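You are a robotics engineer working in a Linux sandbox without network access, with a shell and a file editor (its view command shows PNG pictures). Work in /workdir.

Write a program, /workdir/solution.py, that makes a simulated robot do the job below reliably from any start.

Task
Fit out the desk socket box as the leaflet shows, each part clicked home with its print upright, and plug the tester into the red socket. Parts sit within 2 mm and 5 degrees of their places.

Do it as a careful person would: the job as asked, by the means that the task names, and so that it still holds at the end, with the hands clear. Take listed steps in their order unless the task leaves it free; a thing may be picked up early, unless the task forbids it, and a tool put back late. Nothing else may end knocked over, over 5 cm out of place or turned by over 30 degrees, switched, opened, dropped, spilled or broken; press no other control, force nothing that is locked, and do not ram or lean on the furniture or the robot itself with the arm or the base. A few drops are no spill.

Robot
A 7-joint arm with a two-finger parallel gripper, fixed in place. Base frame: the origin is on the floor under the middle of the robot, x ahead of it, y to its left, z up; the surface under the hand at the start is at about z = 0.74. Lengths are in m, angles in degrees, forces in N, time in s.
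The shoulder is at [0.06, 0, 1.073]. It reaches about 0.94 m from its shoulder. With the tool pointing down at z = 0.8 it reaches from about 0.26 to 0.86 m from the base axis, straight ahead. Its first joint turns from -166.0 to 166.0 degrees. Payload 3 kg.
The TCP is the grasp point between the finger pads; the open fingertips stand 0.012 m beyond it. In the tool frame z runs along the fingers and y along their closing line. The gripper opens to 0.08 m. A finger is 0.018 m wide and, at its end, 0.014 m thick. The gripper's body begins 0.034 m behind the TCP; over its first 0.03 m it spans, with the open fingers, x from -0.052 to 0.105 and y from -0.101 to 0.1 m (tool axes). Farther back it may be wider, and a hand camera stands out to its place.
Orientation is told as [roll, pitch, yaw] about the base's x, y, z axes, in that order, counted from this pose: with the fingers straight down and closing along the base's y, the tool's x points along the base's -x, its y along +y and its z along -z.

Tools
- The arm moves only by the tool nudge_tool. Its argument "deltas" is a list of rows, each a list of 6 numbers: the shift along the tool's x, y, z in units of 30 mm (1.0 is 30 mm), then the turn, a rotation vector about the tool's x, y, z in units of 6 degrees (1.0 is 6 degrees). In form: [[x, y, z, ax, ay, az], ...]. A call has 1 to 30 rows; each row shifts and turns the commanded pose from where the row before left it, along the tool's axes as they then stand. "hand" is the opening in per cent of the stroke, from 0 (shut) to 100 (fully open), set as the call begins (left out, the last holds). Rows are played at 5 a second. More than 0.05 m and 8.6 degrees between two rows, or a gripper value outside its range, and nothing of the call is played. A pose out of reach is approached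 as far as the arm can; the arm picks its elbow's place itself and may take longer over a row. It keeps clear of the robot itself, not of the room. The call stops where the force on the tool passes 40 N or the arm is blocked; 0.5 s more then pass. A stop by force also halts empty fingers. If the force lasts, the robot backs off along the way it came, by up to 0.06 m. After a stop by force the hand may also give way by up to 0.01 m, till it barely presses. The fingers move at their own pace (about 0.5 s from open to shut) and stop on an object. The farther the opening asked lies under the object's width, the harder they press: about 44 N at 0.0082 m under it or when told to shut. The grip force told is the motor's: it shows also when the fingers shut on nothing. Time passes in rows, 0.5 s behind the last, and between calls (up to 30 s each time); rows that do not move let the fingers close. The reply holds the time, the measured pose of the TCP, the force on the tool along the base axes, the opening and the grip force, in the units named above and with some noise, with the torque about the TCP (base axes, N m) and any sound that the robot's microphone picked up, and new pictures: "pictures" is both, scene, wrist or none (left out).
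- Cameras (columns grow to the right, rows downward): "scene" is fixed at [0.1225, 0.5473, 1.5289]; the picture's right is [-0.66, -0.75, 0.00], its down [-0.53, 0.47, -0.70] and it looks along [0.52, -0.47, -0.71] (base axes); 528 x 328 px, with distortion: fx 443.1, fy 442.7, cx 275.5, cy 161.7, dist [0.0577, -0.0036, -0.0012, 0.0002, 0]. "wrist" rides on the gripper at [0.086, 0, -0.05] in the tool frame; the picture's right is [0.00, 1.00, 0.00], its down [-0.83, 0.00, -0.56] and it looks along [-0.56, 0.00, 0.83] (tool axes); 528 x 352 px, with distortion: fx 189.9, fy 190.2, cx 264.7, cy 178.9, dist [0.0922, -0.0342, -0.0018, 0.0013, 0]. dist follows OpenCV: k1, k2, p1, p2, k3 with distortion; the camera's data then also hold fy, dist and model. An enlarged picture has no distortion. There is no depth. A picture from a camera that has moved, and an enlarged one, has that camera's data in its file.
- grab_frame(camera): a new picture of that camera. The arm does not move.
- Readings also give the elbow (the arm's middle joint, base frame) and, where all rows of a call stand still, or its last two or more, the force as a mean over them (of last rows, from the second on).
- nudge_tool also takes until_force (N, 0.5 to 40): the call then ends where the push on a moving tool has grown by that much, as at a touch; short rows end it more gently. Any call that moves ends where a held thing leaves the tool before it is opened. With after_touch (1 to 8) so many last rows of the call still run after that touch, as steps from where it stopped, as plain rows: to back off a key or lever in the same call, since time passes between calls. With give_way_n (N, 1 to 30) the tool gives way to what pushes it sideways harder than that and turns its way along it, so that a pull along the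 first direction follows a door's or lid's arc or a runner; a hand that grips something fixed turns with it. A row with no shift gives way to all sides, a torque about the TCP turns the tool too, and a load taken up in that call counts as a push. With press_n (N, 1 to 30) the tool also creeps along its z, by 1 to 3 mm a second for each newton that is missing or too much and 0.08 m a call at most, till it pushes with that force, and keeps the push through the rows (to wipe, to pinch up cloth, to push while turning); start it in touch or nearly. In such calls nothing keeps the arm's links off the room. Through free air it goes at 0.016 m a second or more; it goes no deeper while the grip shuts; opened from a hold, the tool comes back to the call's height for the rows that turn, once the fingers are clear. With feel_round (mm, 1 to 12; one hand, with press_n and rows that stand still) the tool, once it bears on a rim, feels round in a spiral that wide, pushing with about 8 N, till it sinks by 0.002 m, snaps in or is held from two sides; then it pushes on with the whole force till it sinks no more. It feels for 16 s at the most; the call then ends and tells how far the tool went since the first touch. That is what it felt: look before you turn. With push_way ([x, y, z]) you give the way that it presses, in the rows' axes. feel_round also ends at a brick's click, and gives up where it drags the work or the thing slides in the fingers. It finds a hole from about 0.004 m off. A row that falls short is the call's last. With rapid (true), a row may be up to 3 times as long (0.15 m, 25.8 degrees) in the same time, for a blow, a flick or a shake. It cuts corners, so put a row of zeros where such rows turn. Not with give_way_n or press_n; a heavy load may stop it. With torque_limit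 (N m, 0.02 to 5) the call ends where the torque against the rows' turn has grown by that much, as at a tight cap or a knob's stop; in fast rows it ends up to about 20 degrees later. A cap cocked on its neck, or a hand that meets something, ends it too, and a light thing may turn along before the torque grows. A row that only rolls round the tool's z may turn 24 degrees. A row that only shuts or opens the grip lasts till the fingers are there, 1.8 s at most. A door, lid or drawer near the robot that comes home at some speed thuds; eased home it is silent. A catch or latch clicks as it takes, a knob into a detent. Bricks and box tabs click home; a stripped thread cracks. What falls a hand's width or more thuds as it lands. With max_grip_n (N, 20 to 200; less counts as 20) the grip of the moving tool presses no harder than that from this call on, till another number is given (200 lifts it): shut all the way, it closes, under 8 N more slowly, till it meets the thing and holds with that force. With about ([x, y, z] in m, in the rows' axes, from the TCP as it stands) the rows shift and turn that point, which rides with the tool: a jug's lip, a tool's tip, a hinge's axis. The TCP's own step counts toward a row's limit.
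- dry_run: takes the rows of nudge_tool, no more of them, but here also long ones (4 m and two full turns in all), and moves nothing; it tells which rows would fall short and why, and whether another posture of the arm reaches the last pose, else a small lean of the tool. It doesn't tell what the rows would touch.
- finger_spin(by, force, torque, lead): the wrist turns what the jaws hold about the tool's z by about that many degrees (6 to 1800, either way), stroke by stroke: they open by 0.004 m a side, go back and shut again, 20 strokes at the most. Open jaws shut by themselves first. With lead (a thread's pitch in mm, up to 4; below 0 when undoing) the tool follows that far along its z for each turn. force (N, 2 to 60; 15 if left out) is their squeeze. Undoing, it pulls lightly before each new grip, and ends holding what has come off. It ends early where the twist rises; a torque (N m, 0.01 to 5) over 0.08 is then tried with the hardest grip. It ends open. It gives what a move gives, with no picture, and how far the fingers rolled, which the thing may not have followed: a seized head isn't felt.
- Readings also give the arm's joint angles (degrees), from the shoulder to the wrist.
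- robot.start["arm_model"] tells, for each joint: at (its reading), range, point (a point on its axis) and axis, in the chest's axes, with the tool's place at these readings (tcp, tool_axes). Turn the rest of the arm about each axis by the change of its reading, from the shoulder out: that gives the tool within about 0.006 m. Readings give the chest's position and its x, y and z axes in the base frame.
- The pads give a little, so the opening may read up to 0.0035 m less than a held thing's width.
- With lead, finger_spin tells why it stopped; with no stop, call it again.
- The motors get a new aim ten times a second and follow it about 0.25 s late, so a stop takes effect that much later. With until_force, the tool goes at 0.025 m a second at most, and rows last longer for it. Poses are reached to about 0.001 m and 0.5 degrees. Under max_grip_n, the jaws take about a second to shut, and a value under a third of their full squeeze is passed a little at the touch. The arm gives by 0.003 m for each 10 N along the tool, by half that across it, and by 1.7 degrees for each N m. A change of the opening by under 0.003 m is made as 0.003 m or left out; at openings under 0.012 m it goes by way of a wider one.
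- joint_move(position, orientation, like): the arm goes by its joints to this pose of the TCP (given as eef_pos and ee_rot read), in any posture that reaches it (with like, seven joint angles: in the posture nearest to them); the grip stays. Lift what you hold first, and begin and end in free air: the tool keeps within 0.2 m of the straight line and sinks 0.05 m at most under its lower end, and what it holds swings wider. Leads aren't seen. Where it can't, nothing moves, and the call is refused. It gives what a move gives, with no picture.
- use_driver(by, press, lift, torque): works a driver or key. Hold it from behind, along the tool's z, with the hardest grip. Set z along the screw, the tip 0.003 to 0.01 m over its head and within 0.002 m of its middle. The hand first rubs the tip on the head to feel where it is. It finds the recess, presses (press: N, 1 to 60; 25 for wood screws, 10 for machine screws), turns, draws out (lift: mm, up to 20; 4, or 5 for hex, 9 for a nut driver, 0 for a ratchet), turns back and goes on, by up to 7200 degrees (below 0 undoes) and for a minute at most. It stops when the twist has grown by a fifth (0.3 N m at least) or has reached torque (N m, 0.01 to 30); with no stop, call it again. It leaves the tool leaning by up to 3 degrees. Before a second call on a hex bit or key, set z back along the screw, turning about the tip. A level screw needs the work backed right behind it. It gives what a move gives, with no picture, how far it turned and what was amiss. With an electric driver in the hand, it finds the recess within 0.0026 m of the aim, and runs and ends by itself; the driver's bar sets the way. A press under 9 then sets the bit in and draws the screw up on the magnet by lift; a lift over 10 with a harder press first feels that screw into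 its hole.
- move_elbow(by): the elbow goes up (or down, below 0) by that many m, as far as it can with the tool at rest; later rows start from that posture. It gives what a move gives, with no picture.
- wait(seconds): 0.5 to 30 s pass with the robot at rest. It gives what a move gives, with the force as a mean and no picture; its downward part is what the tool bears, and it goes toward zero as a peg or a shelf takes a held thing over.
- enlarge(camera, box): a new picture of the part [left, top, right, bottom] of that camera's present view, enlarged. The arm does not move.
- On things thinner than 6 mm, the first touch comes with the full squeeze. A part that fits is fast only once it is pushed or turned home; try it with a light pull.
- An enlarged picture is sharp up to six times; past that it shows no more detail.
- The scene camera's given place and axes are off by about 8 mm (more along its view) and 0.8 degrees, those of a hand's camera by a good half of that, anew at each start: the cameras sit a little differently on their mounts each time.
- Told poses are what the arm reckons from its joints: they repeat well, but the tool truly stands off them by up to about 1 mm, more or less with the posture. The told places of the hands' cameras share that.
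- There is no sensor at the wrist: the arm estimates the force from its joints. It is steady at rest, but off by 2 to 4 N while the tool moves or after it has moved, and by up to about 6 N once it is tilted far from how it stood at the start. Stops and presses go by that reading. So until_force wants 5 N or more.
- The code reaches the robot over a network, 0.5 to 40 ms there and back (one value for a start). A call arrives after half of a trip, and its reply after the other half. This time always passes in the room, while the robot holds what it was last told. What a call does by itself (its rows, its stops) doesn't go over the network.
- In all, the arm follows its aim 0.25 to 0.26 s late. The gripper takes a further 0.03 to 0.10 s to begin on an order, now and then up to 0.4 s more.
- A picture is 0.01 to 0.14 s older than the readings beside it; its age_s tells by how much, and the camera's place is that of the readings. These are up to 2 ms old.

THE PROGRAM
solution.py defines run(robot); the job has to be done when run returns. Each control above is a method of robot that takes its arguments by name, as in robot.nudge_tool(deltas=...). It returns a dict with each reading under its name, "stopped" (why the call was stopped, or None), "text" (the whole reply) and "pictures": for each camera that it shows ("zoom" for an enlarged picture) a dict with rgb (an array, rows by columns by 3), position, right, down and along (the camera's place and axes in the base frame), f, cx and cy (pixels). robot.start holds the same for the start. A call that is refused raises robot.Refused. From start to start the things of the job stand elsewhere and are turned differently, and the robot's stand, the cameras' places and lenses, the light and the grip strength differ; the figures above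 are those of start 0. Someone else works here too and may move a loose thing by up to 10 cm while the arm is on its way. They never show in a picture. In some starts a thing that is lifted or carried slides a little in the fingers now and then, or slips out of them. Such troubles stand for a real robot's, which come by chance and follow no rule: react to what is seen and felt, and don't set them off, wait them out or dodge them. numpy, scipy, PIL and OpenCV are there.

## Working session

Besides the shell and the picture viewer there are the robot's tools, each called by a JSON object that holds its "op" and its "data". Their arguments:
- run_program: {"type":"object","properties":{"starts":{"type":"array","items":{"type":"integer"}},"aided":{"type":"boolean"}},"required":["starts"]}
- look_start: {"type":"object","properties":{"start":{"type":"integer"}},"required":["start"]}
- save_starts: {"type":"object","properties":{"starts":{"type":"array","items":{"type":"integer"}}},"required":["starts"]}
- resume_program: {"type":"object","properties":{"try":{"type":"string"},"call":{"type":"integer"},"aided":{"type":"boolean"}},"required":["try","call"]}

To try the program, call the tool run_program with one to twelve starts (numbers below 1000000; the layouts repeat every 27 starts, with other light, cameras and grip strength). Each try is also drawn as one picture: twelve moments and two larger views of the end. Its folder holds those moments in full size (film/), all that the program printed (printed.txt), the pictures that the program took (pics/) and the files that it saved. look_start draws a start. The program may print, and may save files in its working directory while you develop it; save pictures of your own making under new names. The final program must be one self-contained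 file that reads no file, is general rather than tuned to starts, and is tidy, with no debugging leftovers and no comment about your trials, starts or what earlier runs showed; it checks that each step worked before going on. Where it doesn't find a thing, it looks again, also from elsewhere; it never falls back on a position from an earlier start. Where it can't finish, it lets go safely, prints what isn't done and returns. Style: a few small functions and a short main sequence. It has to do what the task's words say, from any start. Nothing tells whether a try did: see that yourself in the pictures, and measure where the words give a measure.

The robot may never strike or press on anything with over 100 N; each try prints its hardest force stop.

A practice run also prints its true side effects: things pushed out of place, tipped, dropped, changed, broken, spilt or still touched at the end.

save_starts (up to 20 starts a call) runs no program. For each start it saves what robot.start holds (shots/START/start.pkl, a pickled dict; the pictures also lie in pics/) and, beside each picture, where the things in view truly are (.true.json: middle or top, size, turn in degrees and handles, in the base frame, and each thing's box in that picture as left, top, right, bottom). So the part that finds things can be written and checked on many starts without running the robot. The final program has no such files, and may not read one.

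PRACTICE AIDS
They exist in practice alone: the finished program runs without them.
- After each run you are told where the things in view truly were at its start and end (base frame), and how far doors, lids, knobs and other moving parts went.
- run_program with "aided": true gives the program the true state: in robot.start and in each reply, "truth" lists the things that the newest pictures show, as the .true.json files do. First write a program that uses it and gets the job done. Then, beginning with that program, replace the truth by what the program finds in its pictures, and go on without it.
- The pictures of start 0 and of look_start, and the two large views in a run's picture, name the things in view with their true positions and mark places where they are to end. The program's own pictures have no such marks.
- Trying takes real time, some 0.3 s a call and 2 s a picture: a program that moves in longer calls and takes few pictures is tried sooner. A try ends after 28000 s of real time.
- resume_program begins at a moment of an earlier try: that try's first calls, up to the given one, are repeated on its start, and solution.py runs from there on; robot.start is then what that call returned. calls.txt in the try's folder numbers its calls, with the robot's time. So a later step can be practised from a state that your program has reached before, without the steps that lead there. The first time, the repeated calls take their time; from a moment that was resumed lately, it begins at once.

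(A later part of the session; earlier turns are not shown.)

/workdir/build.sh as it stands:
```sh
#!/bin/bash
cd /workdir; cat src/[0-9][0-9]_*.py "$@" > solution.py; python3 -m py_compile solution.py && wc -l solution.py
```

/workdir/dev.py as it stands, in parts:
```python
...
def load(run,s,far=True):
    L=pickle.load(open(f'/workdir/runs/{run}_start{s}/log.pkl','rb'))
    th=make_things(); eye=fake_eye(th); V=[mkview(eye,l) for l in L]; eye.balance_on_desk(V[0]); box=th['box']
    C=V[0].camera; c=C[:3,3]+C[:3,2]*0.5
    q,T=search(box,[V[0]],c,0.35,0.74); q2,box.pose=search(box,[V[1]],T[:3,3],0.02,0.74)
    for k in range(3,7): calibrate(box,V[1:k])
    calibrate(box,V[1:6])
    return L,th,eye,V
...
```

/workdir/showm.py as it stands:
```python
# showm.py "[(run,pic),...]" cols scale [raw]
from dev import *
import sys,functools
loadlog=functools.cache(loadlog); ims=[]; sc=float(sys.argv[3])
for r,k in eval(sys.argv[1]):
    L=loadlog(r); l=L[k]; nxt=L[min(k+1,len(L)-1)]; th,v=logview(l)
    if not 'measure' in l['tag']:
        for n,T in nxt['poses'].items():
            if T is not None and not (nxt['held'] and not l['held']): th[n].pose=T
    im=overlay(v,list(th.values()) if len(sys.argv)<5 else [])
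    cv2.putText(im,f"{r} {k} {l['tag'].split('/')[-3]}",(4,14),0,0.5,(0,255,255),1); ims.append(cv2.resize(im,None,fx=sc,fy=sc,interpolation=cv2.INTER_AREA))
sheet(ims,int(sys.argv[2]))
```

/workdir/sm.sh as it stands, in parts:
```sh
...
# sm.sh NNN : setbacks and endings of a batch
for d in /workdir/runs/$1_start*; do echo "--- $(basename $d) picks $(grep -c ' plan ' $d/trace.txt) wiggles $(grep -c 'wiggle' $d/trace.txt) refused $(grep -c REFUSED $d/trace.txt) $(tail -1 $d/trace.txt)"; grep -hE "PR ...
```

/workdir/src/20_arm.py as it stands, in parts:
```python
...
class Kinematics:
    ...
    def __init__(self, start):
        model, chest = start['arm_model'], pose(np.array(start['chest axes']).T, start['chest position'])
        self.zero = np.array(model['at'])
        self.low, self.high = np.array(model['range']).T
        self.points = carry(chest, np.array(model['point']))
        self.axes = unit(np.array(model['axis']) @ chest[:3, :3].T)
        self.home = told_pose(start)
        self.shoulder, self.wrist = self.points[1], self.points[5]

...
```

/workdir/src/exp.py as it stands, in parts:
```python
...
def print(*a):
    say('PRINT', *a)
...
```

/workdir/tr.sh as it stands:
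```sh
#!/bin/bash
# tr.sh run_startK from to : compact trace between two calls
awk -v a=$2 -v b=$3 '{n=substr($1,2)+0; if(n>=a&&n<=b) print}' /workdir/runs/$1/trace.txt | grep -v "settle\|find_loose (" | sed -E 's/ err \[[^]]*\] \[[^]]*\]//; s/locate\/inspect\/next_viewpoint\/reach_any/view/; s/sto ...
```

```bash
cd /workdir && ./tr.sh 035_start146 232 312 150 | grep -v "travel\|/grip" | head -70
```

```text
[234] pic 51 check_place
[234] measure switch:[524.7 360.7 786.9] q0.85 moved [0.3 0.1 0.5]
[239] take/sink/follow t366 [524.8 359.9 808.9] F [-0.2 -0.7 -0.9] w63.0/0 
[241] take/sink/follow t370 [524.9 360. 839.] F [-1.4 0. -2.6] w44.2/32 
[246] pic 52 check_hold
[246] check_hold switch:[303. 710.7 813.4] grip [0.9 -0.6 21.8] q0.84
[248] line_up/sink/follow t379 [302.2 709.4 816.6] F [-0.4 0.7 -1.4] w44.2/32 
[249] push_home/sink/follow t385 [302.5 709.8 796.] F [-2.5 -3.6 4.] w44.2/32 the force on the tool changed by as much 
[250] push_home/follow t386 [302.5 709.8 796.] F [-2.3 -2.5 3.4] w44.2/33 
[251] push_home/sink/follow t389 [302.4 709.6 794.8] F [-2.2 -5.2 3.3] w44.2/32 snap the force on the tool passed its limit at
[252] push_home/let_go/follow t390 [302.4 709.6 794.8] F [-1.7 -4.2 2.4] w44.2/31 
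[254] push_home/let_go/follow t393 [302.8 710.3 833.9] F [0.2 -0.5 -1.3] w54.1/0 
[255] pic 53 check_home
[255] measure switch:[302.5 710.6 773.1] q0.73 moved [0.5 0.1 0.4]
[255] ==== fit yellow
[256] view/reach/swing t395 [437.5 669.9 867.7] F [-1.3 -0.5 -2.1] w54.1/0 
[257] pic 54 recheck
[258] pic 55 inspect
[258] inspect yellow:[435.2 684.2 747.4] q0.91
[258] plan yellow jack cost 4.6 grip [-13.3 0. 11.4] span 16 skew 0 tilts 0 0 goal [0.161 0.571 0.747]
[262] pic 56 check_place
[262] measure yellow:[435.1 685.6 748.1] q0.84 moved [-0. 1.4 0.6]
[267] take/sink/follow t411 [440.9 695.5 760.7] F [-0.8 -0.1 -0.3] w34.0/0 
[269] take/sink/follow t414 [440.7 695.4 791.9] F [-1.6 1.9 -1.7] w15.5/32 
[275] pic 57 check_hold
[275] PRINT Setback: the yellow jack is the other way round.
[282] recover/sink/follow t435 [440.8 695.5 761.1] F [-0.4 0.7 -2.1] w15.5/32 the force on the tool changed by as much 
[283] recover/let_go/follow t435 [440.8 695.5 761.1] F [-0.4 0.8 -2.2] w15.5/32 
[285] recover/let_go/follow t438 [439.9 695.5 800.6] F [-0.2 0.6 -1.1] w25.4/0 
[286] view/reach/straight/follow t439 [440.2 695.6 826.4] F [-2. 0.8 -0.9] w25.4/0 
[287] view/reach/swing t443 [437. 671.4 869.5] F [-1.5 -0.7 -0.4] w25.4/0 
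[288] pic 58 recheck
[289] pic 59 inspect
[289] inspect yellow:[436. 683.4 748.2] q0.91
[289] plan yellow jack cost 4.6 grip [14.8 0. 11.4] span 16 skew 0 tilts 0 0 goal [0.161 0.571 0.747]
[293] pic 60 check_place
[293] measure yellow:[435.3 683.7 748.3] q0.84 moved [-0.7 0.3 0.1]
[295] take/sink/follow t455 [440.4 694. 763.] F [-1.2 1.2 -0.1] w34.3/0 
[297] take/sink/follow t458 [440.6 693.3 792.8] F [0.3 0.2 -1.5] w15.5/32 
[303] pic 61 check_hold
[303] check_hold yellow:[160.7 571.9 757.9] grip [15.3 0. 11.2] q0.78
[308] set_down/sink/follow t470 [172.1 571.3 763.1] F [-0.4 0.7 0.8] w15.5/32 the force on the tool changed by as much a
[309] set_down/let_go/follow t471 [172.1 571.3 763.1] F [-0.3 0.8 0.6] w15.5/32 
[311] set_down/let_go/follow t473 [171.8 570.9 803.] F [0.4 0.9 -0.8] w25.4/0 
[312] view/reach/straight/follow t474 [171.8 571. 826.7] F [-0.1 1.6 -0.8] w25.4/0 
```

```bash
cd /workdir && ./tr.sh 035_start166 335 440 150 | grep -v "travel\|/grip" | head -80
```

```text
[339] line_up/sink/follow t493 [490.6 523.7 819.9] F [-2.2 -1.9 3.2] w15.6/42 
[340] push_home/sink/follow t497 [490.5 523.9 807.2] F [-6.6 -8.3 27.] w15.6/42 snap 
[341] push_home/let_go/follow t498 [490.5 523.8 807.3] F [0.1 -1.6 2.7] w15.6/42 
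[343] push_home/let_go/follow t500 [490.3 523.5 847.2] F [0.2 -0.8 0.9] w25.6/0 
[344] pic 71 check_home
[344] measure yellow:[492.2 524.4 790.] q0.76 moved [-0.2 -0.1 0.4]
[344] ==== fit blue
[345] view/reach/swing t501 [481.5 440.4 874.] F [0.1 -1.1 0.8] w25.6/0 
[346] pic 72 recheck
[347] pic 73 inspect
[348] view/reach/swing t504 [429.4 448.2 859.1] F [1.1 -1.8 1.3] w25.6/0 
[349] pic 74 inspect
[349] inspect blue:[473.4 447.2 746.2] q0.85
[349] plan blue jack cost 4.0 grip [13.3 0. -7.6] span 16 skew 0 tilts 30 30 goal [0.2 0.563 0.745]
[353] pic 75 check_place
[353] measure blue:[473.2 449.9 747.4] q0.78 moved [-0.2 2.7 1.2]
[356] take/sink/follow t519 [477.1 443.6 769.6] F [0.4 -1.3 2.] w34.7/0 the force on the tool changed by as much 
[356] PRINT Setback: the fingers met something on the way to the blue jack.
[357] recover/let_go/follow t519 [477.1 443.6 769.7] F [0.4 -1.1 2.] w34.7/0 
[359] recover/let_go/follow t522 [477.1 443.2 809.] F [-0.3 -1.4 -0.6] w44.5/0 
[360] view/reach/straight/follow t523 [477.4 443.7 828.1] F [-0.3 -0.4 -0.4] w44.5/0 
[361] view/reach/swing t525 [459.3 454.8 868.4] F [0.3 -0.3 2.1] w44.5/0 
[362] pic 76 recheck
[363] pic 77 inspect
[363] inspect blue:[472.9 447.3 747.2] q0.88
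[363] plan blue jack cost 3.8 grip [14.8 0. -11.4] span 16 skew 0 tilts -20 -20 goal [0.2 0.563 0.745]
[367] pic 78 check_place
[367] measure blue:[473.4 446.5 746.2] q0.92 moved [0.5 -0.9 -1.]
[372] take/sink/follow t544 [480.1 437.4 760.4] F [2.2 -0.2 1.1] w34.7/0 
[374] take/sink/follow t546 [480.3 437.1 790.4] F [0.3 -1.3 -0.3] w15.4/41 
[378] pic 79 check_hold
[378] check_hold blue:[201.2 564.1 756.8] grip [14.8 0.3 -12.7] q0.80
[383] set_down/sink/follow t560 [189.4 556.6 760.7] F [-0.5 -1.9 2.7] w15.4/42 the force on the tool changed by as much a
[384] set_down/let_go/follow t560 [189.4 556.7 760.7] F [-0.5 -1.8 2.5] w15.4/42 
[386] set_down/let_go/follow t563 [189.5 556.4 800.5] F [-0.5 -2. 1.2] w25.4/0 
[387] view/reach/straight/follow t564 [189.9 556.3 826.3] F [0.8 -2.1 1.9] w25.4/0 
[388] view/reach/swing t570 [215. 562.3 866.] F [0.4 -0.5 0.4] w25.4/0 
[389] pic 80 recheck
[390] pic 81 inspect
[390] inspect blue:[201.8 562.9 745.7] q0.87
[390] plan blue jack cost 2.7 grip [10.2 0. 3.8] span 16 skew 0 tilts -30 60 goal [0.599 0.289 0.779]
[394] pic 82 check_place
[394] measure blue:[202.5 563.1 745.7] q0.86 moved [0.7 0.1 -0.]
[399] take/sink/follow t582 [205.2 564.6 755.6] F [0.5 0.4 0.2] w34.4/0 
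[401] take/sink/follow t584 [205.9 564.7 786.3] F [-0.8 0.8 -1.1] w15.8/42 
[406] pic 83 check_hold
[406] check_hold blue:[599.5 290.6 790.4] grip [9.6 -1.5 5.5] q0.57
[407] pic 84 check_place
[412] set_down/sink/follow t598 [604.9 281.6 789.6] F [-0.3 0.6 0.] w15.8/42 the force on the tool changed by as much a
[412] PRINT Setback: the blue jack finds no footing.
[419] recover/sink/follow t611 [206.4 567.7 764.4] F [0.8 1.8 -0.9] w15.8/42 the force on the tool changed by as much 
[420] recover/let_go/follow t612 [206.5 567.7 764.3] F [0.6 1.7 -0.9] w15.8/42 
[422] recover/let_go/follow t614 [206.9 567.2 804.5] F [1.5 1.8 -1.8] w25.9/0 
[423] view/reach/straight/follow t615 [207. 567. 838.3] F [1.1 -0.1 -1.7] w25.9/0 
[424] view/reach/swing t616 [209.8 575.3 866.9] F [0.7 -0.4 -0.1] w25.9/0 
[425] pic 85 recheck
[426] pic 86 inspect
[426] inspect blue:[198.5 559. 746.] q0.89
[426] plan blue jack cost 3.1 grip [10.2 0. 7.6] span 16 skew 0 tilts 45 -45 goal [0.599 0.289 0.779]
[430] pic 87 check_place
[430] measure blue:[196. 559.4 746.8] q0.91 moved [-2.5 0.4 0.7]
[433] take/sink/follow t630 [203. 563.5 757.3] F [-0.3 1.7 -0.8] w34.8/0 
[435] take/sink/follow t633 [202.8 562.9 786.8] F [-0.2 2.4 -1.1] w15.8/42 
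[440] pic 88 check_hold
[440] check_hold blue:[600.2 287.5 789.7] grip [8.4 -0.2 9.8] q0.83
```

```bash
cd /workdir && export OMP_NUM_THREADS=1 && python3 showm.py "[('035_start146',k) for k in (55,56,57,59,60,61)]+[('035_start166',k) for k in (74,75,83)]" 3 0.6 raw
```

```text
(no output)
```

View /workdir/tmp/m.png

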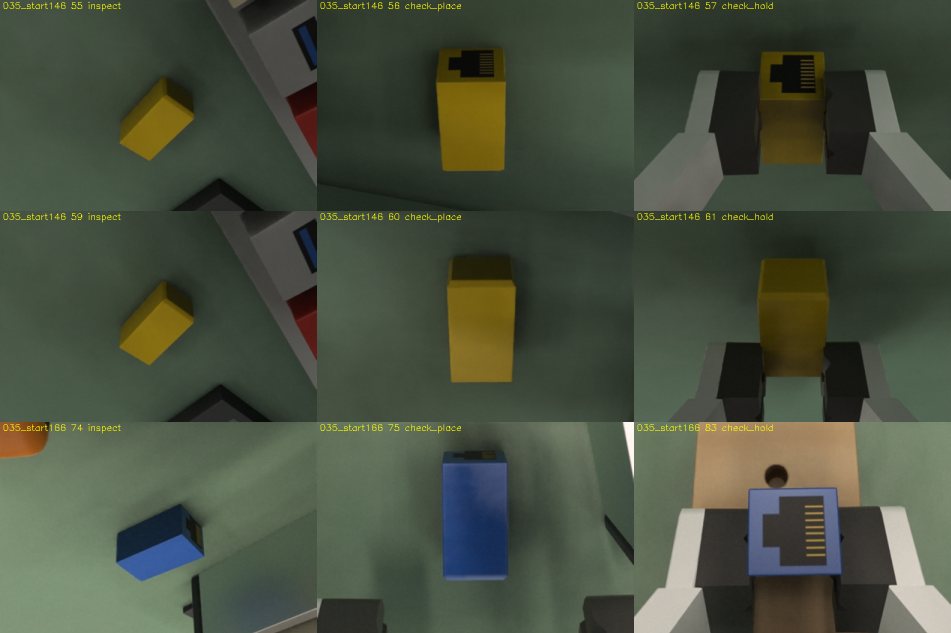

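```bash
cd /workdir && ./build.sh && cp solution.py tmp/final_candidate1.py && grep -n "#" solution.py | grep -v "# -----" ; grep -n "open(\|pickle\|truth\|import " solution.py; awk 'length>120' solution.py | wc -l; python3 -m pyflakes solution.py 2>&1 | head; tail -15 solution.py
```

```text
1778 solution.py
433:# A piece of a thing to shut the fingers on, so far along its x. With a skew, they turn the thing as they shut.
1511:        # The bezel looks alike from both sides, so pictures do not change the belief in which is which.
1566:    # The turn of a small thing shows less well, so it takes more to believe in it.
1715:        # Seen from where the hand will bring the part, the small errors of arm and camera cancel.
1730:            # The bezel clicks only face up.
7:import collections
8:import contextlib
9:import functools
10:import itertools
12:import cv2
13:import numpy as np
14:from scipy.spatial import ConvexHull
15:from scipy.spatial.transform import Rotation
0
python3.13: No module named pyflakes
    for _ in range(4):
        names = [name for name in names if not fit(cell, name)]
    require(not names, 'a step of the leaflet cannot be finished')


def run(robot):
    cell = Cell(robot)
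    with setbacks_told():
        find_box(cell)
        survey(cell, NEAR_BOX)
        for names in STEPS:
            do_step(cell, names)
    cell.arm.glide(cell.aloft(cell.arm.aim, 0.15), 0.02)
    undone = [cell.things[name].name for names in STEPS for name in names if cell.things[name] not in cell.fixed]
    print(f'Not fitted: {", ".join(undone)}.' if undone else 'All parts are home, and the tester is plugged in.')
```

{"op": "run_program", "data": {"starts": [20,21,22,23,24,25,26,201,203,205,207,208]}}

```text
start 20: the program ran to its end; ended at 981 s after 671 calls; force stops 1, the hardest at 42 N; side effects: none; picture: runs/036_start20/film.png
truly, at the start (base frame, m): white socket module middle [0.175, 0.701, 0.761], turned -100.0 degrees; red socket module middle [0.326, 0.541, 0.761], turned -34.0 degrees; switch module middle [0.596, 0.515, 0.751], turned 83.0 degrees; charger module middle [0.292, 0.657, 0.751], turned -111.0 degrees; data module middle [0.539, 0.35, 0.761], turned 43.0 degrees; yellow network jack middle [0.628, 0.571, 0.747], turned -78.0 degrees; blue network jack middle [0.411, 0.467, 0.747], turned -15.0 degrees; socket box bezel middle [0.432, 0.705, 0.746], turned 153.0 degrees; socket tester middle [0.677, 0.315, 0.757], turned 109.0 degrees
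truly, at the end (base frame, m): white socket module middle [0.471, 0.54, 0.773], turned 135.0 degrees; red socket module middle [0.509, 0.502, 0.773], turned 135.0 degrees; switch module middle [0.442, 0.569, 0.774], turned -45.0 degrees; charger module middle [0.539, 0.472, 0.773], turned -45.0 degrees; data module middle [0.568, 0.443, 0.773], turned -45.0 degrees; yellow network jack middle [0.562, 0.453, 0.791], turned -45.0 degrees; blue network jack middle [0.578, 0.437, 0.791], turned -45.0 degrees; socket box bezel middle [0.509, 0.502, 0.786], turned -45.0 degrees; socket tester middle [0.509, 0.502, 0.803], turned -45.0 degrees; leaflet middle [0.628, 0.822, 0.873], turned -44.0 degrees
Setback: the switch did not come up with the hand.
Setback: the arm was stopped: the held thing left the tool; the commanded pose is now the measured one.
Setback: the arm was stopped: stopped in row 2: the held thing left the tool; the commanded pose is now the measured one.
Setback: the bezel did not come up with the hand.
All parts are home, and the tester is plugged in.

start 21: the program ran to its end; ended at 726 s after 496 calls; force stops 0; side effects: none; picture: runs/036_start21/film.png
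truly, at the start (base frame, m): white socket module middle [0.81, 0.194, 0.761], turned -39.0 degrees; red socket module middle [0.472, 0.38, 0.761], turned 93.0 degrees; switch module middle [0.783, 0.35, 0.751], turned 7.0 degrees; charger module middle [0.752, 0.266, 0.751], turned -77.0 degrees; data module middle [0.788, 0.114, 0.761], turned -29.0 degrees; yellow network jack middle [0.672, -0.043, 0.747], turned -98.0 degrees; blue network jack middle [0.581, -0.049, 0.747], turned 128.0 degrees; socket box bezel middle [0.508, 0.151, 0.746], turned -124.0 degrees; socket tester middle [0.503, -0.081, 0.757], turned 176.0 degrees
truly, at the end (base frame, m): white socket module middle [0.665, 0.198, 0.773], turned -90.0 degrees; red socket module middle [0.665, 0.145, 0.773], turned 90.0 degrees; switch module middle [0.665, 0.24, 0.774], turned -90.0 degrees; charger module middle [0.665, 0.103, 0.773], turned -90.0 degrees; data module middle [0.665, 0.061, 0.773], turned -90.0 degrees; yellow network jack middle [0.668, 0.073, 0.791], turned -89.0 degrees; blue network jack middle [0.668, 0.05, 0.791], turned -89.0 degrees; socket box bezel middle [0.665, 0.145, 0.786], turned -90.0 degrees; socket tester middle [0.665, 0.145, 0.803], turned -90.0 degrees; leaflet middle [0.979, 0.185, 0.873], turned -84.0 degrees
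Setback: the red socket is not where it was.
Setback: the white socket did not come up with the hand.
All parts are home, and the tester is plugged in.

start 22: the program ran to its end; ended at 963 s after 647 calls; force stops 0; side effects: none; picture: runs/036_start22/film.png
truly, at the start (base frame, m): white socket module middle [0.544, 0.095, 0.761], turned -38.0 degrees; red socket module middle [0.778, 0.184, 0.761], turned -176.0 degrees; switch module middle [0.807, 0.456, 0.751], turned -102.0 degrees; charger module middle [0.483, 0.359, 0.751], turned 59.0 degrees; data module middle [0.625, 0.069, 0.761], turned 117.0 degrees; yellow network jack middle [0.576, 0.219, 0.747], turned -84.0 degrees; blue network jack middle [0.855, -0.111, 0.747], turned -134.0 degrees; socket box bezel middle [0.881, 0.257, 0.746], turned 83.0 degrees; socket tester middle [0.617, -0.263, 0.757], turned -93.0 degrees
truly, at the end (base frame, m): white socket module middle [0.715, 0.198, 0.773], turned -90.0 degrees; red socket module middle [0.715, 0.145, 0.773], turned 90.0 degrees; switch module middle [0.715, 0.24, 0.774], turned -90.0 degrees; charger module middle [0.715, 0.103, 0.773], turned -90.0 degrees; data module middle [0.715, 0.062, 0.773], turned -90.0 degrees; yellow network jack middle [0.718, 0.073, 0.791], turned -90.0 degrees; blue network jack middle [0.718, 0.05, 0.791], turned -90.0 degrees; socket box bezel middle [0.715, 0.145, 0.786], turned -90.0 degrees; socket tester middle [0.715, 0.145, 0.803], turned -90.0 degrees; leaflet middle [1.057, 0.152, 0.873], turned -91.0 degrees
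Setback: the red socket has slipped out of the fingers.
Setback: the arm was stopped: the held thing left the tool; the commanded pose is now the measured one.
Setback: the fingers missed the tester.
All parts are home, and the tester is plugged in.

start 23: the program ran to its end; ended at 740 s after 513 calls; force stops 0; side effects: none; picture: runs/036_start23/film.png
truly, at the start (base frame, m): white socket module middle [0.616, 0.333, 0.761], turned 27.0 degrees; red socket module middle [0.396, 0.225, 0.761], turned 64.0 degrees; switch module middle [0.699, 0.297, 0.751], turned -137.0 degrees; charger module middle [0.519, 0.355, 0.751], turned 110.0 degrees; data module middle [0.568, 0.226, 0.761], turned 56.0 degrees; yellow network jack middle [0.618, -0.128, 0.747], turned 12.0 degrees; blue network jack middle [0.506, -0.206, 0.747], turned 19.0 degrees; socket box bezel middle [0.775, 0.265, 0.746], turned -90.0 degrees; socket tester middle [0.641, -0.273, 0.757], turned 65.0 degrees
truly, at the end (base frame, m): white socket module middle [0.665, 0.148, 0.773], turned 90.0 degrees; red socket module middle [0.665, 0.095, 0.773], turned -90.0 degrees; switch module middle [0.665, 0.19, 0.774], turned -90.0 degrees; charger module middle [0.665, 0.053, 0.773], turned -90.0 degrees; data module middle [0.665, 0.011, 0.773], turned -90.0 degrees; yellow network jack middle [0.668, 0.023, 0.791], turned -90.0 degrees; blue network jack middle [0.668, 0.0, 0.791], turned -90.0 degrees; socket box bezel middle [0.665, 0.095, 0.786], turned -90.0 degrees; socket tester middle [0.665, 0.095, 0.803], turned -90.0 degrees; leaflet middle [0.931, 0.135, 0.873], turned -92.0 degrees
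Setback: the arm was stopped: the held thing left the tool; the commanded pose is now the measured one.
Setback: the arm was stopped: the held thing left the tool; the commanded pose is now the measured one.
All parts are home, and the tester is plugged in.

start 24: the program ran to its end; ended at 723 s after 513 calls; force stops 0; side effects: none; picture: runs/036_start24/film.png
truly, at the start (base frame, m): white socket module middle [0.57, 0.568, 0.761], turned 31.0 degrees; red socket module middle [0.236, 0.665, 0.761], turned -39.0 degrees; switch module middle [0.275, 0.591, 0.751], turned -22.0 degrees; charger module middle [0.389, 0.482, 0.751], turned 44.0 degrees; data module middle [0.589, 0.36, 0.761], turned -126.0 degrees; yellow network jack middle [0.561, 0.288, 0.747], turned -61.0 degrees; blue network jack middle [0.766, 0.29, 0.747], turned -117.0 degrees; socket box bezel middle [0.357, 0.779, 0.746], turned 5.0 degrees; socket tester middle [0.494, 0.377, 0.757], turned 19.0 degrees
truly, at the end (base frame, m): white socket module middle [0.436, 0.575, 0.773], turned 135.0 degrees; red socket module middle [0.474, 0.537, 0.773], turned -45.0 degrees; switch module middle [0.407, 0.605, 0.774], turned -45.0 degrees; charger module middle [0.503, 0.508, 0.773], turned -45.0 degrees; data module middle [0.533, 0.478, 0.773], turned -45.0 degrees; yellow network jack middle [0.527, 0.488, 0.791], turned -45.0 degrees; blue network jack middle [0.543, 0.472, 0.791], turned -45.0 degrees; socket box bezel middle [0.474, 0.537, 0.786], turned -45.0 degrees; socket tester middle [0.474, 0.537, 0.803], turned -45.0 degrees; leaflet middle [0.694, 0.781, 0.873], turned -49.0 degrees
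All parts are home, and the tester is plugged in.

start 25: the program ran to its end; ended at 628 s after 443 calls; force stops 0; side effects: none; picture: runs/036_start25/film.png
truly, at the start (base frame, m): white socket module middle [0.695, 0.294, 0.761], turned -173.0 degrees; red socket module middle [0.548, 0.101, 0.761], turned -40.0 degrees; switch module middle [0.556, 0.017, 0.751], turned 28.0 degrees; charger module middle [0.566, 0.272, 0.751], turned 109.0 degrees; data module middle [0.623, -0.203, 0.761], turned 8.0 degrees; yellow network jack middle [0.533, -0.161, 0.747], turned -62.0 degrees; blue network jack middle [0.74, -0.22, 0.747], turned -100.0 degrees; socket box bezel middle [0.794, 0.014, 0.746], turned -61.0 degrees; socket tester middle [0.497, -0.27, 0.757], turned 169.0 degrees
truly, at the end (base frame, m): white socket module middle [0.665, 0.048, 0.773], turned 90.0 degrees; red socket module middle [0.665, -0.005, 0.773], turned -90.0 degrees; switch module middle [0.665, 0.09, 0.774], turned -90.0 degrees; charger module middle [0.665, -0.047, 0.773], turned -89.0 degrees; data module middle [0.665, -0.089, 0.773], turned -90.0 degrees; yellow network jack middle [0.668, -0.077, 0.791], turned -90.0 degrees; blue network jack middle [0.668, -0.1, 0.791], turned -90.0 degrees; socket box bezel middle [0.665, -0.005, 0.786], turned -90.0 degrees; socket tester middle [0.665, -0.005, 0.803], turned -90.0 degrees; leaflet middle [0.993, 0.033, 0.873], turned -91.0 degrees
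All parts are home, and the tester is plugged in.

start 26: the program ran to its end; ended at 831 s after 592 calls; force stops 1, the hardest at 40 N; side effects: none; picture: runs/036_start26/film.png
truly, at the start (base frame, m): white socket module middle [0.556, -0.002, 0.761], turned 150.0 degrees; red socket module middle [0.567, 0.246, 0.761], turned 32.0 degrees; switch module middle [0.467, 0.155, 0.751], turned 84.0 degrees; charger module middle [0.708, 0.359, 0.751], turned 2.0 degrees; data module middle [0.57, 0.164, 0.761], turned -112.0 degrees; yellow network jack middle [0.59, 0.073, 0.747], turned -127.0 degrees; blue network jack middle [0.639, -0.093, 0.747], turned 146.0 degrees; socket box bezel middle [0.803, 0.288, 0.746], turned 89.0 degrees; socket tester middle [0.755, 0.076, 0.757], turned -13.0 degrees
truly, at the end (base frame, m): white socket module middle [0.665, 0.198, 0.773], turned 90.0 degrees; red socket module middle [0.665, 0.145, 0.773], turned 90.0 degrees; switch module middle [0.665, 0.24, 0.774], turned -90.0 degrees; charger module middle [0.665, 0.103, 0.773], turned -90.0 degrees; data module middle [0.665, 0.062, 0.773], turned -90.0 degrees; yellow network jack middle [0.668, 0.073, 0.791], turned -90.0 degrees; blue network jack middle [0.668, 0.05, 0.791], turned -90.0 degrees; socket box bezel middle [0.665, 0.145, 0.786], turned -90.0 degrees; socket tester middle [0.665, 0.145, 0.803], turned -90.0 degrees; leaflet middle [0.973, 0.222, 0.873], turned -95.0 degrees
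Setback: the fingers missed the tester.
All parts are home, and the tester is plugged in.

start 201: the program ran to its end; ended at 752 s after 534 calls; force stops 0; side effects: none; picture: runs/036_start201/film.png
truly, at the start (base frame, m): white socket module middle [0.57, 0.011, 0.761], turned 44.0 degrees; red socket module middle [0.56, 0.32, 0.761], turned 96.0 degrees; switch module middle [0.79, 0.159, 0.751], turned 154.0 degrees; charger module middle [0.586, 0.441, 0.751], turned -69.0 degrees; data module middle [0.538, 0.194, 0.761], turned 22.0 degrees; yellow network jack middle [0.797, 0.063, 0.747], turned 91.0 degrees; blue network jack middle [0.471, 0.002, 0.747], turned -79.0 degrees; socket box bezel middle [0.753, 0.36, 0.746], turned -66.0 degrees; socket tester middle [0.671, -0.18, 0.757], turned 43.0 degrees
truly, at the end (base frame, m): white socket module middle [0.665, 0.148, 0.773], turned 90.0 degrees; red socket module middle [0.665, 0.095, 0.773], turned 90.0 degrees; switch module middle [0.665, 0.19, 0.774], turned -90.0 degrees; charger module middle [0.665, 0.053, 0.773], turned -90.0 degrees; data module middle [0.665, 0.011, 0.773], turned -90.0 degrees; yellow network jack middle [0.668, 0.023, 0.791], turned -90.0 degrees; blue network jack middle [0.668, 0.0, 0.791], turned -90.0 degrees; socket box bezel middle [0.665, 0.095, 0.786], turned -90.0 degrees; socket tester middle [0.665, 0.095, 0.803], turned -90.0 degrees; leaflet middle [0.974, 0.17, 0.873], turned -93.0 degrees
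Setback: the arm was stopped: stopped in row 2: the held thing left the tool; the commanded pose is now the measured one.
Setback: the arm was stopped: the held thing left the tool; the commanded pose is now the measured one.
Setback: the switch is not where it was.
All parts are home, and the tester is plugged in.

start 203: the program ran to its end; ended at 714 s after 490 calls; force stops 0; side effects: none; picture: runs/036_start203/film.png
truly, at the start (base frame, m): white socket module middle [0.342, 0.522, 0.761], turned -166.0 degrees; red socket module middle [0.394, 0.585, 0.761], turned -120.0 degrees; switch module middle [0.283, 0.749, 0.751], turned 111.0 degrees; charger module middle [0.293, 0.636, 0.751], turned -124.0 degrees; data module middle [0.421, 0.366, 0.761], turned 100.0 degrees; yellow network jack middle [0.367, 0.421, 0.747], turned 142.0 degrees; blue network jack middle [0.6, 0.42, 0.747], turned 66.0 degrees; socket box bezel middle [0.551, 0.714, 0.746], turned -45.0 degrees; socket tester middle [0.671, 0.516, 0.757], turned -157.0 degrees
truly, at the end (base frame, m): white socket module middle [0.436, 0.646, 0.773], turned -45.0 degrees; red socket module middle [0.474, 0.608, 0.773], turned -45.0 degrees; switch module middle [0.407, 0.675, 0.774], turned -45.0 degrees; charger module middle [0.503, 0.579, 0.773], turned -45.0 degrees; data module middle [0.533, 0.549, 0.773], turned -45.0 degrees; yellow network jack middle [0.527, 0.559, 0.791], turned -45.0 degrees; blue network jack middle [0.543, 0.543, 0.791], turned -45.0 degrees; socket box bezel middle [0.474, 0.608, 0.786], turned -45.0 degrees; socket tester middle [0.474, 0.608, 0.803], turned -45.0 degrees; leaflet middle [0.616, 0.881, 0.873],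 turned -44.0 degrees
All parts are home, and the tester is plugged in.

start 205: the program ran to its end; ended at 810 s after 544 calls; force stops 0; side effects: none; picture: runs/036_start205/film.png
truly, at the start (base frame, m): white socket module middle [0.521, 0.345, 0.761], turned -137.0 degrees; red socket module middle [0.503, 0.013, 0.761], turned -102.0 degrees; switch module middle [0.688, 0.223, 0.751], turned 61.0 degrees; charger module middle [0.587, 0.26, 0.751], turned -119.0 degrees; data module middle [0.756, -0.05, 0.761], turned 56.0 degrees; yellow network jack middle [0.636, -0.225, 0.747], turned 138.0 degrees; blue network jack middle [0.612, -0.006, 0.747], turned -31.0 degrees; socket box bezel middle [0.801, 0.225, 0.746], turned 106.0 degrees; socket tester middle [0.472, -0.308, 0.757], turned -13.0 degrees
truly, at the end (base frame, m): white socket module middle [0.665, 0.048, 0.773], turned -90.0 degrees; red socket module middle [0.665, -0.005, 0.773], turned 90.0 degrees; switch module middle [0.665, 0.09, 0.774], turned -90.0 degrees; charger module middle [0.665, -0.047, 0.773], turned -90.0 degrees; data module middle [0.665, -0.089, 0.773], turned -90.0 degrees; yellow network jack middle [0.668, -0.077, 0.791], turned -89.0 degrees; blue network jack middle [0.668, -0.1, 0.791], turned -90.0 degrees; socket box bezel middle [0.665, -0.005, 0.786], turned -90.0 degrees; socket tester middle [0.665, -0.005, 0.803], turned -90.0 degrees; leaflet middle [0.978, 0.113, 0.873], turned -91.0 degrees
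Setback: the arm was stopped: the held thing left the tool; the commanded pose is now the measured one.
Setback: the tester did not come up with the hand.
All parts are home, and the tester is plugged in.

start 207: the program ran to its end; ended at 820 s after 567 calls; force stops 0; side effects: none; picture: runs/036_start207/film.png
truly, at the start (base frame, m): white socket module middle [0.153, 0.482, 0.761], turned 169.0 degrees; red socket module middle [0.274, 0.767, 0.761], turned -8.0 degrees; switch module middle [0.282, 0.619, 0.751], turned -71.0 degrees; charger module middle [0.462, 0.427, 0.751], turned -61.0 degrees; data module middle [0.357, 0.377, 0.761], turned 113.0 degrees; yellow network jack middle [0.505, 0.28, 0.747], turned -169.0 degrees; blue network jack middle [0.635, 0.123, 0.747], turned 146.0 degrees; socket box bezel middle [0.502, 0.626, 0.746], turned -23.0 degrees; socket tester middle [0.744, 0.328, 0.757], turned -112.0 degrees
truly, at the end (base frame, m): white socket module middle [0.472, 0.54, 0.773], turned 135.0 degrees; red socket module middle [0.509, 0.502, 0.773], turned 135.0 degrees; switch module middle [0.442, 0.569, 0.774], turned -45.0 degrees; charger module middle [0.539, 0.472, 0.773], turned -45.0 degrees; data module middle [0.568, 0.443, 0.773], turned -45.0 degrees; yellow network jack middle [0.562, 0.453, 0.791], turned -45.0 degrees; blue network jack middle [0.578, 0.437, 0.791], turned -45.0 degrees; socket box bezel middle [0.509, 0.502, 0.786], turned -45.0 degrees; socket tester middle [0.509, 0.502, 0.803], turned -45.0 degrees; leaflet middle [0.625, 0.823, 0.873], turned -40.0 degrees
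Setback: the red socket is not where it was.
Setback: the arm was stopped: the held thing left the tool; the commanded pose is now the measured one.
Setback: the yellow jack finds no footing.
All parts are home, and the tester is plugged in.

start 208: the program ran to its end; ended at 704 s after 481 calls; force stops 0; side effects: none; picture: runs/036_start208/film.png
truly, at the start (base frame, m): white socket module middle [0.228, 0.709, 0.761], turned -33.0 degrees; red socket module middle [0.252, 0.503, 0.761], turned 103.0 degrees; switch module middle [0.52, 0.418, 0.751], turned 71.0 degrees; charger module middle [0.384, 0.518, 0.751], turned 91.0 degrees; data module middle [0.622, 0.413, 0.761], turned 138.0 degrees; yellow network jack middle [0.44, 0.464, 0.747], turned 90.0 degrees; blue network jack middle [0.386, 0.357, 0.747], turned -159.0 degrees; socket box bezel middle [0.439, 0.719, 0.746], turned -56.0 degrees; socket tester middle [0.712, 0.385, 0.757], turned -74.0 degrees
truly, at the end (base frame, m): white socket module middle [0.401, 0.61, 0.773], turned -45.0 degrees; red socket module middle [0.438, 0.573, 0.773], turned -45.0 degrees; switch module middle [0.371, 0.64, 0.774], turned -45.0 degrees; charger module middle [0.468, 0.543, 0.773], turned -45.0 degrees; data module middle [0.498, 0.514, 0.773], turned -45.0 degrees; yellow network jack middle [0.492, 0.524, 0.791], turned -45.0 degrees; blue network jack middle [0.508, 0.508, 0.791], turned -45.0 degrees; socket box bezel middle [0.438, 0.573, 0.786], turned -45.0 degrees; socket tester middle [0.438, 0.573, 0.803], turned -45.0 degrees; leaflet middle [0.609, 0.834, 0.873], turned -36.0 degrees
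Setback: the red socket is not where it was.
All parts are home, and the tester is plugged in.
```

```bash
cd /workdir && cmp solution.py tmp/final_candidate1.py && echo same && ls runs/036_start20 runs/036_start20/film && ls runs/036_start20/pics | head -8 && head -5 runs/036_start20/calls.txt && cat runs/036_start*/printed.txt | sed -E 's/stopped in row [0-9]+: //; s/the (red socket|white socket|switch|bezel|tester|yellow jack|blue jack|charger)/X/' | sort | uniq -c
python3 - <<'E'
from PIL import Image, ImageDraw
S=[20,21,22,23,24,25,26,201,203,205,207,208]
W=Image.new('RGB',(4*400,3*267))
for i,s in enumerate(S):
    im=Image.open(f'/workdir/runs/036_start{s}/film.png').crop((660,600,1260,1000)).resize((400,267),Image.LANCZOS)
    ImageDraw.Draw(im).text((4,4),str(s),fill='white'); W.paste(im,(i%4*400,i//4*267))
W.save('/workdir/tmp/ends.png')
E
```

```text
same
runs/036_start20:
calls.txt
film
film.png
pics
printed.txt
solution.py

runs/036_start20/film:
00_0s.png
01_30s.png
02_98s.png
03_131s.png
04_175s.png
05_248s.png
06_320s.png
07_439s.png
08_541s.png
09_668s.png
10_914s.png
11_981s.png
000_scene.json
000_scene.png
000_wrist.json
000_wrist.png
002_zoom.json
002_zoom.png
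003_zoom.json
003_zoom.png
1 3.1 s joint_move
2 3.1 s enlarge
3 5.7 s enlarge
4 5.8 s enlarge
5 10.0 s joint_move
     12 All parts are home, and X is plugged in.
      4 Setback: X did not come up with the hand.
      1 Setback: X finds no footing.
      1 Setback: X has slipped out of the fingers.
      4 Setback: X is not where it was.
      9 Setback: the arm was stopped: the held thing left the tool; the commanded pose is now the measured one.
      2 Setback: the fingers missed X.
```

View /workdir/tmp/ends.png

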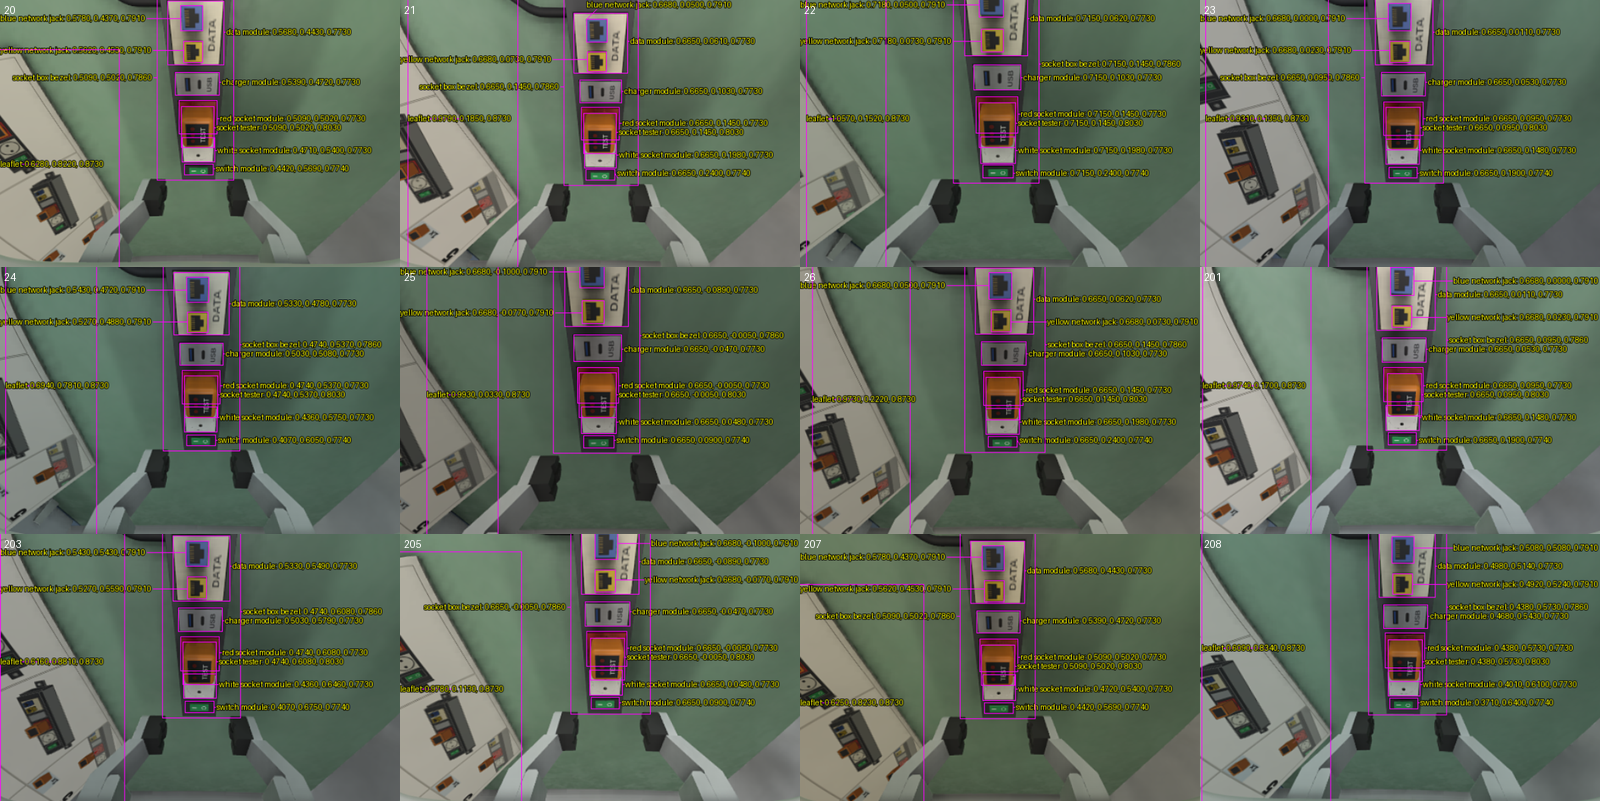

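```bash
cd /workdir && ls runs/036_start20/pics | sed -n 1,30p | tr '\n' ' '; python3 - <<'E'
import json, glob, numpy as np, cv2
L={20:(0.628,0.822,-44),21:(0.979,0.185,-84),22:(1.057,0.152,-91),23:(0.931,0.135,-92),24:(0.694,0.781,-49),25:(0.993,0.033,-91),26:(0.973,0.222,-95)}
print(json.load(open('/workdir/runs/036_start20/pics/002_zoom.json')).keys())
tiles=[]
for s,(x,y,yaw) in L.items():
    a=np.radians(yaw); ex=np.array([np.cos(a),np.sin(a),0]); back=np.array([-np.sin(a),np.cos(a),0]); ey=back*0.5+np.array([0,0,0.866])
    u,v=np.meshgrid(np.linspace(-0.211,0.211,500),np.linspace(0.151,-0.151,358))
    P=np.array([x,y,0.873])+u[...,None]*ex+v[...,None]*ey
    best=None
    for f in sorted(glob.glob(f'/workdir/runs/036_start{s}/pics/*.json')):
        j=json.load(open(f))
        if 'position' not in j or 'f' not in j: continue
        im=cv2.imread(f[:-5]+'.png')
        q=(P-np.array(j['position']))@np.array([j['right'],j['down'],j['along']]).T
        if q[...,2].min()<0.02: continue
        uv=q[...,:2]/q[...,2:]*j['f']+[j['cx'],j['cy']]
        ok=((uv>0)&(uv<im.shape[1::-1])).all(-1)
        sc=ok.mean()**4*abs(cv2.contourArea(np.float32([uv[0,0],uv[0,-1],uv[-1,-1],uv[-1,0]])))
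        if best is None or sc>best[0]: best=(sc,cv2.remap(im,uv.astype(np.float32),None,cv2.INTER_CUBIC))
    t=best[1].copy(); cv2.putText(t,str(s),(450,24),0,0.8,(0,0,255),2); tiles.append(t)
tiles.append(np.zeros_like(tiles[0]))
cv2.imwrite('/workdir/tmp/leaf.png',np.vstack([np.hstack(tiles[:4]),np.hstack(tiles[4:])]))
E
```

```text
000_scene.json 000_scene.png 000_wrist.json 000_wrist.png 002_zoom.json 002_zoom.png 003_zoom.json 003_zoom.png 005_zoom.json 005_zoom.png 007_zoom.json 007_zoom.png 010_zoom.json 010_zoom.png 012_zoom.json 012_zoom.png 015_zoom.json 015_zoom.png 018_zoom.json 018_zoom.png 020_zoom.json 020_zoom.png 022_zoom.json 022_zoom.png 025_zoom.json 025_zoom.png 026_zoom.json 026_zoom.png 029_zoom.json 029_zoom.png dict_keys(['position', 'right', 'down', 'along', 'f', 'cx', 'cy', 'age_s'])
```

View /workdir/tmp/leaf.png

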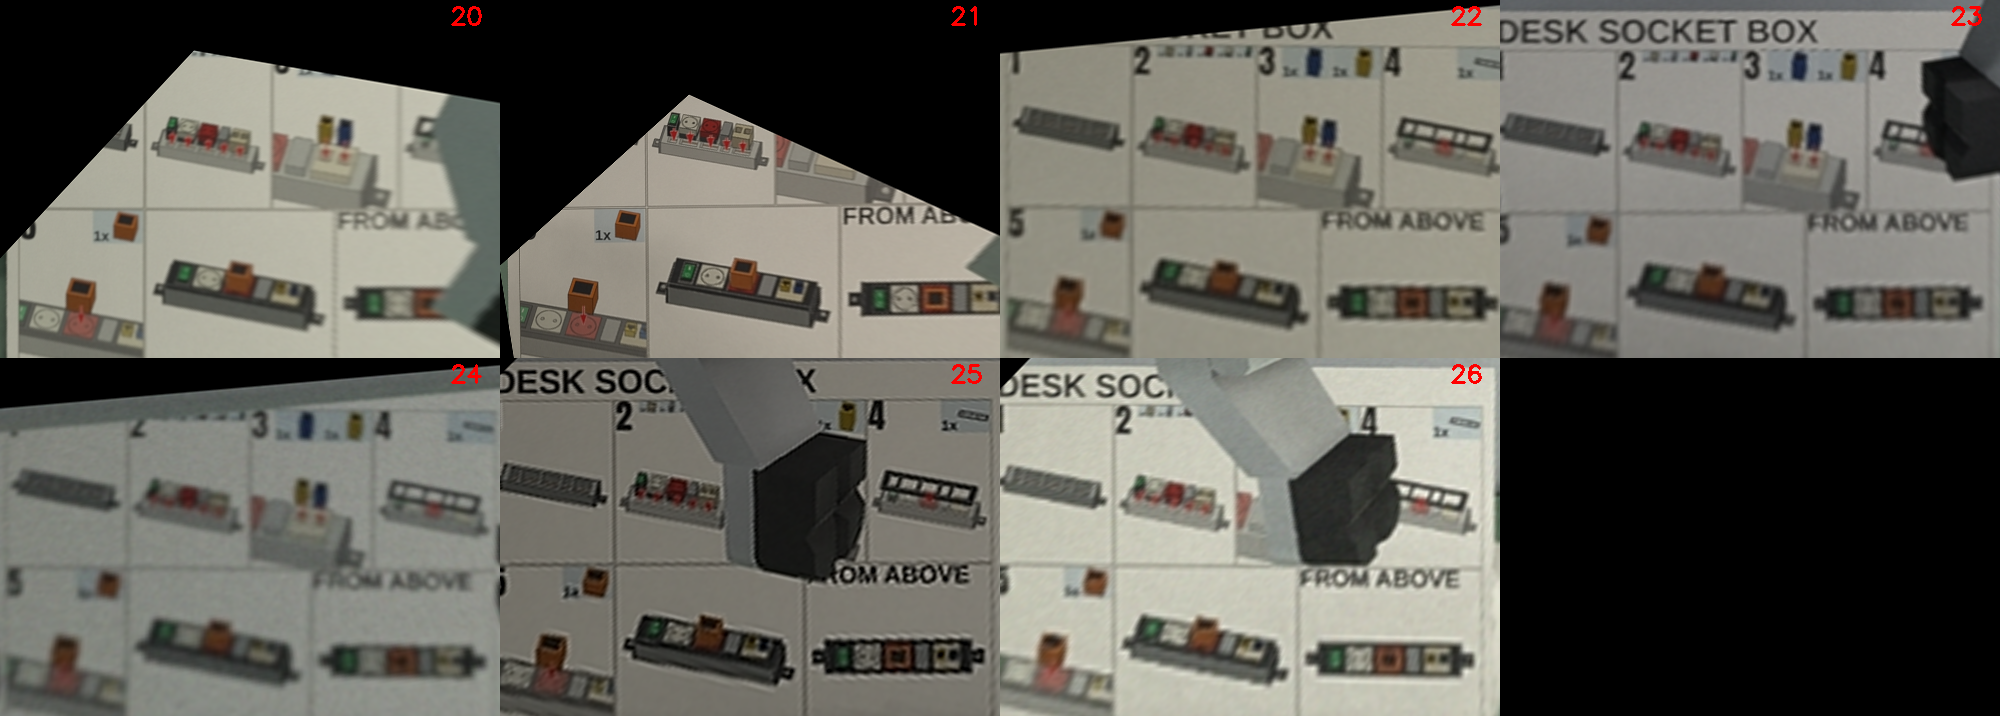

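```bash
cd /workdir && cmp solution.py runs/036_start208/solution.py && echo "identical to the tested file" && grep -c "dev harness" solution.py; grep -l "Setback" runs/036_start*/printed.txt | wc -l
```

```text
identical to the tested file
0
9
```

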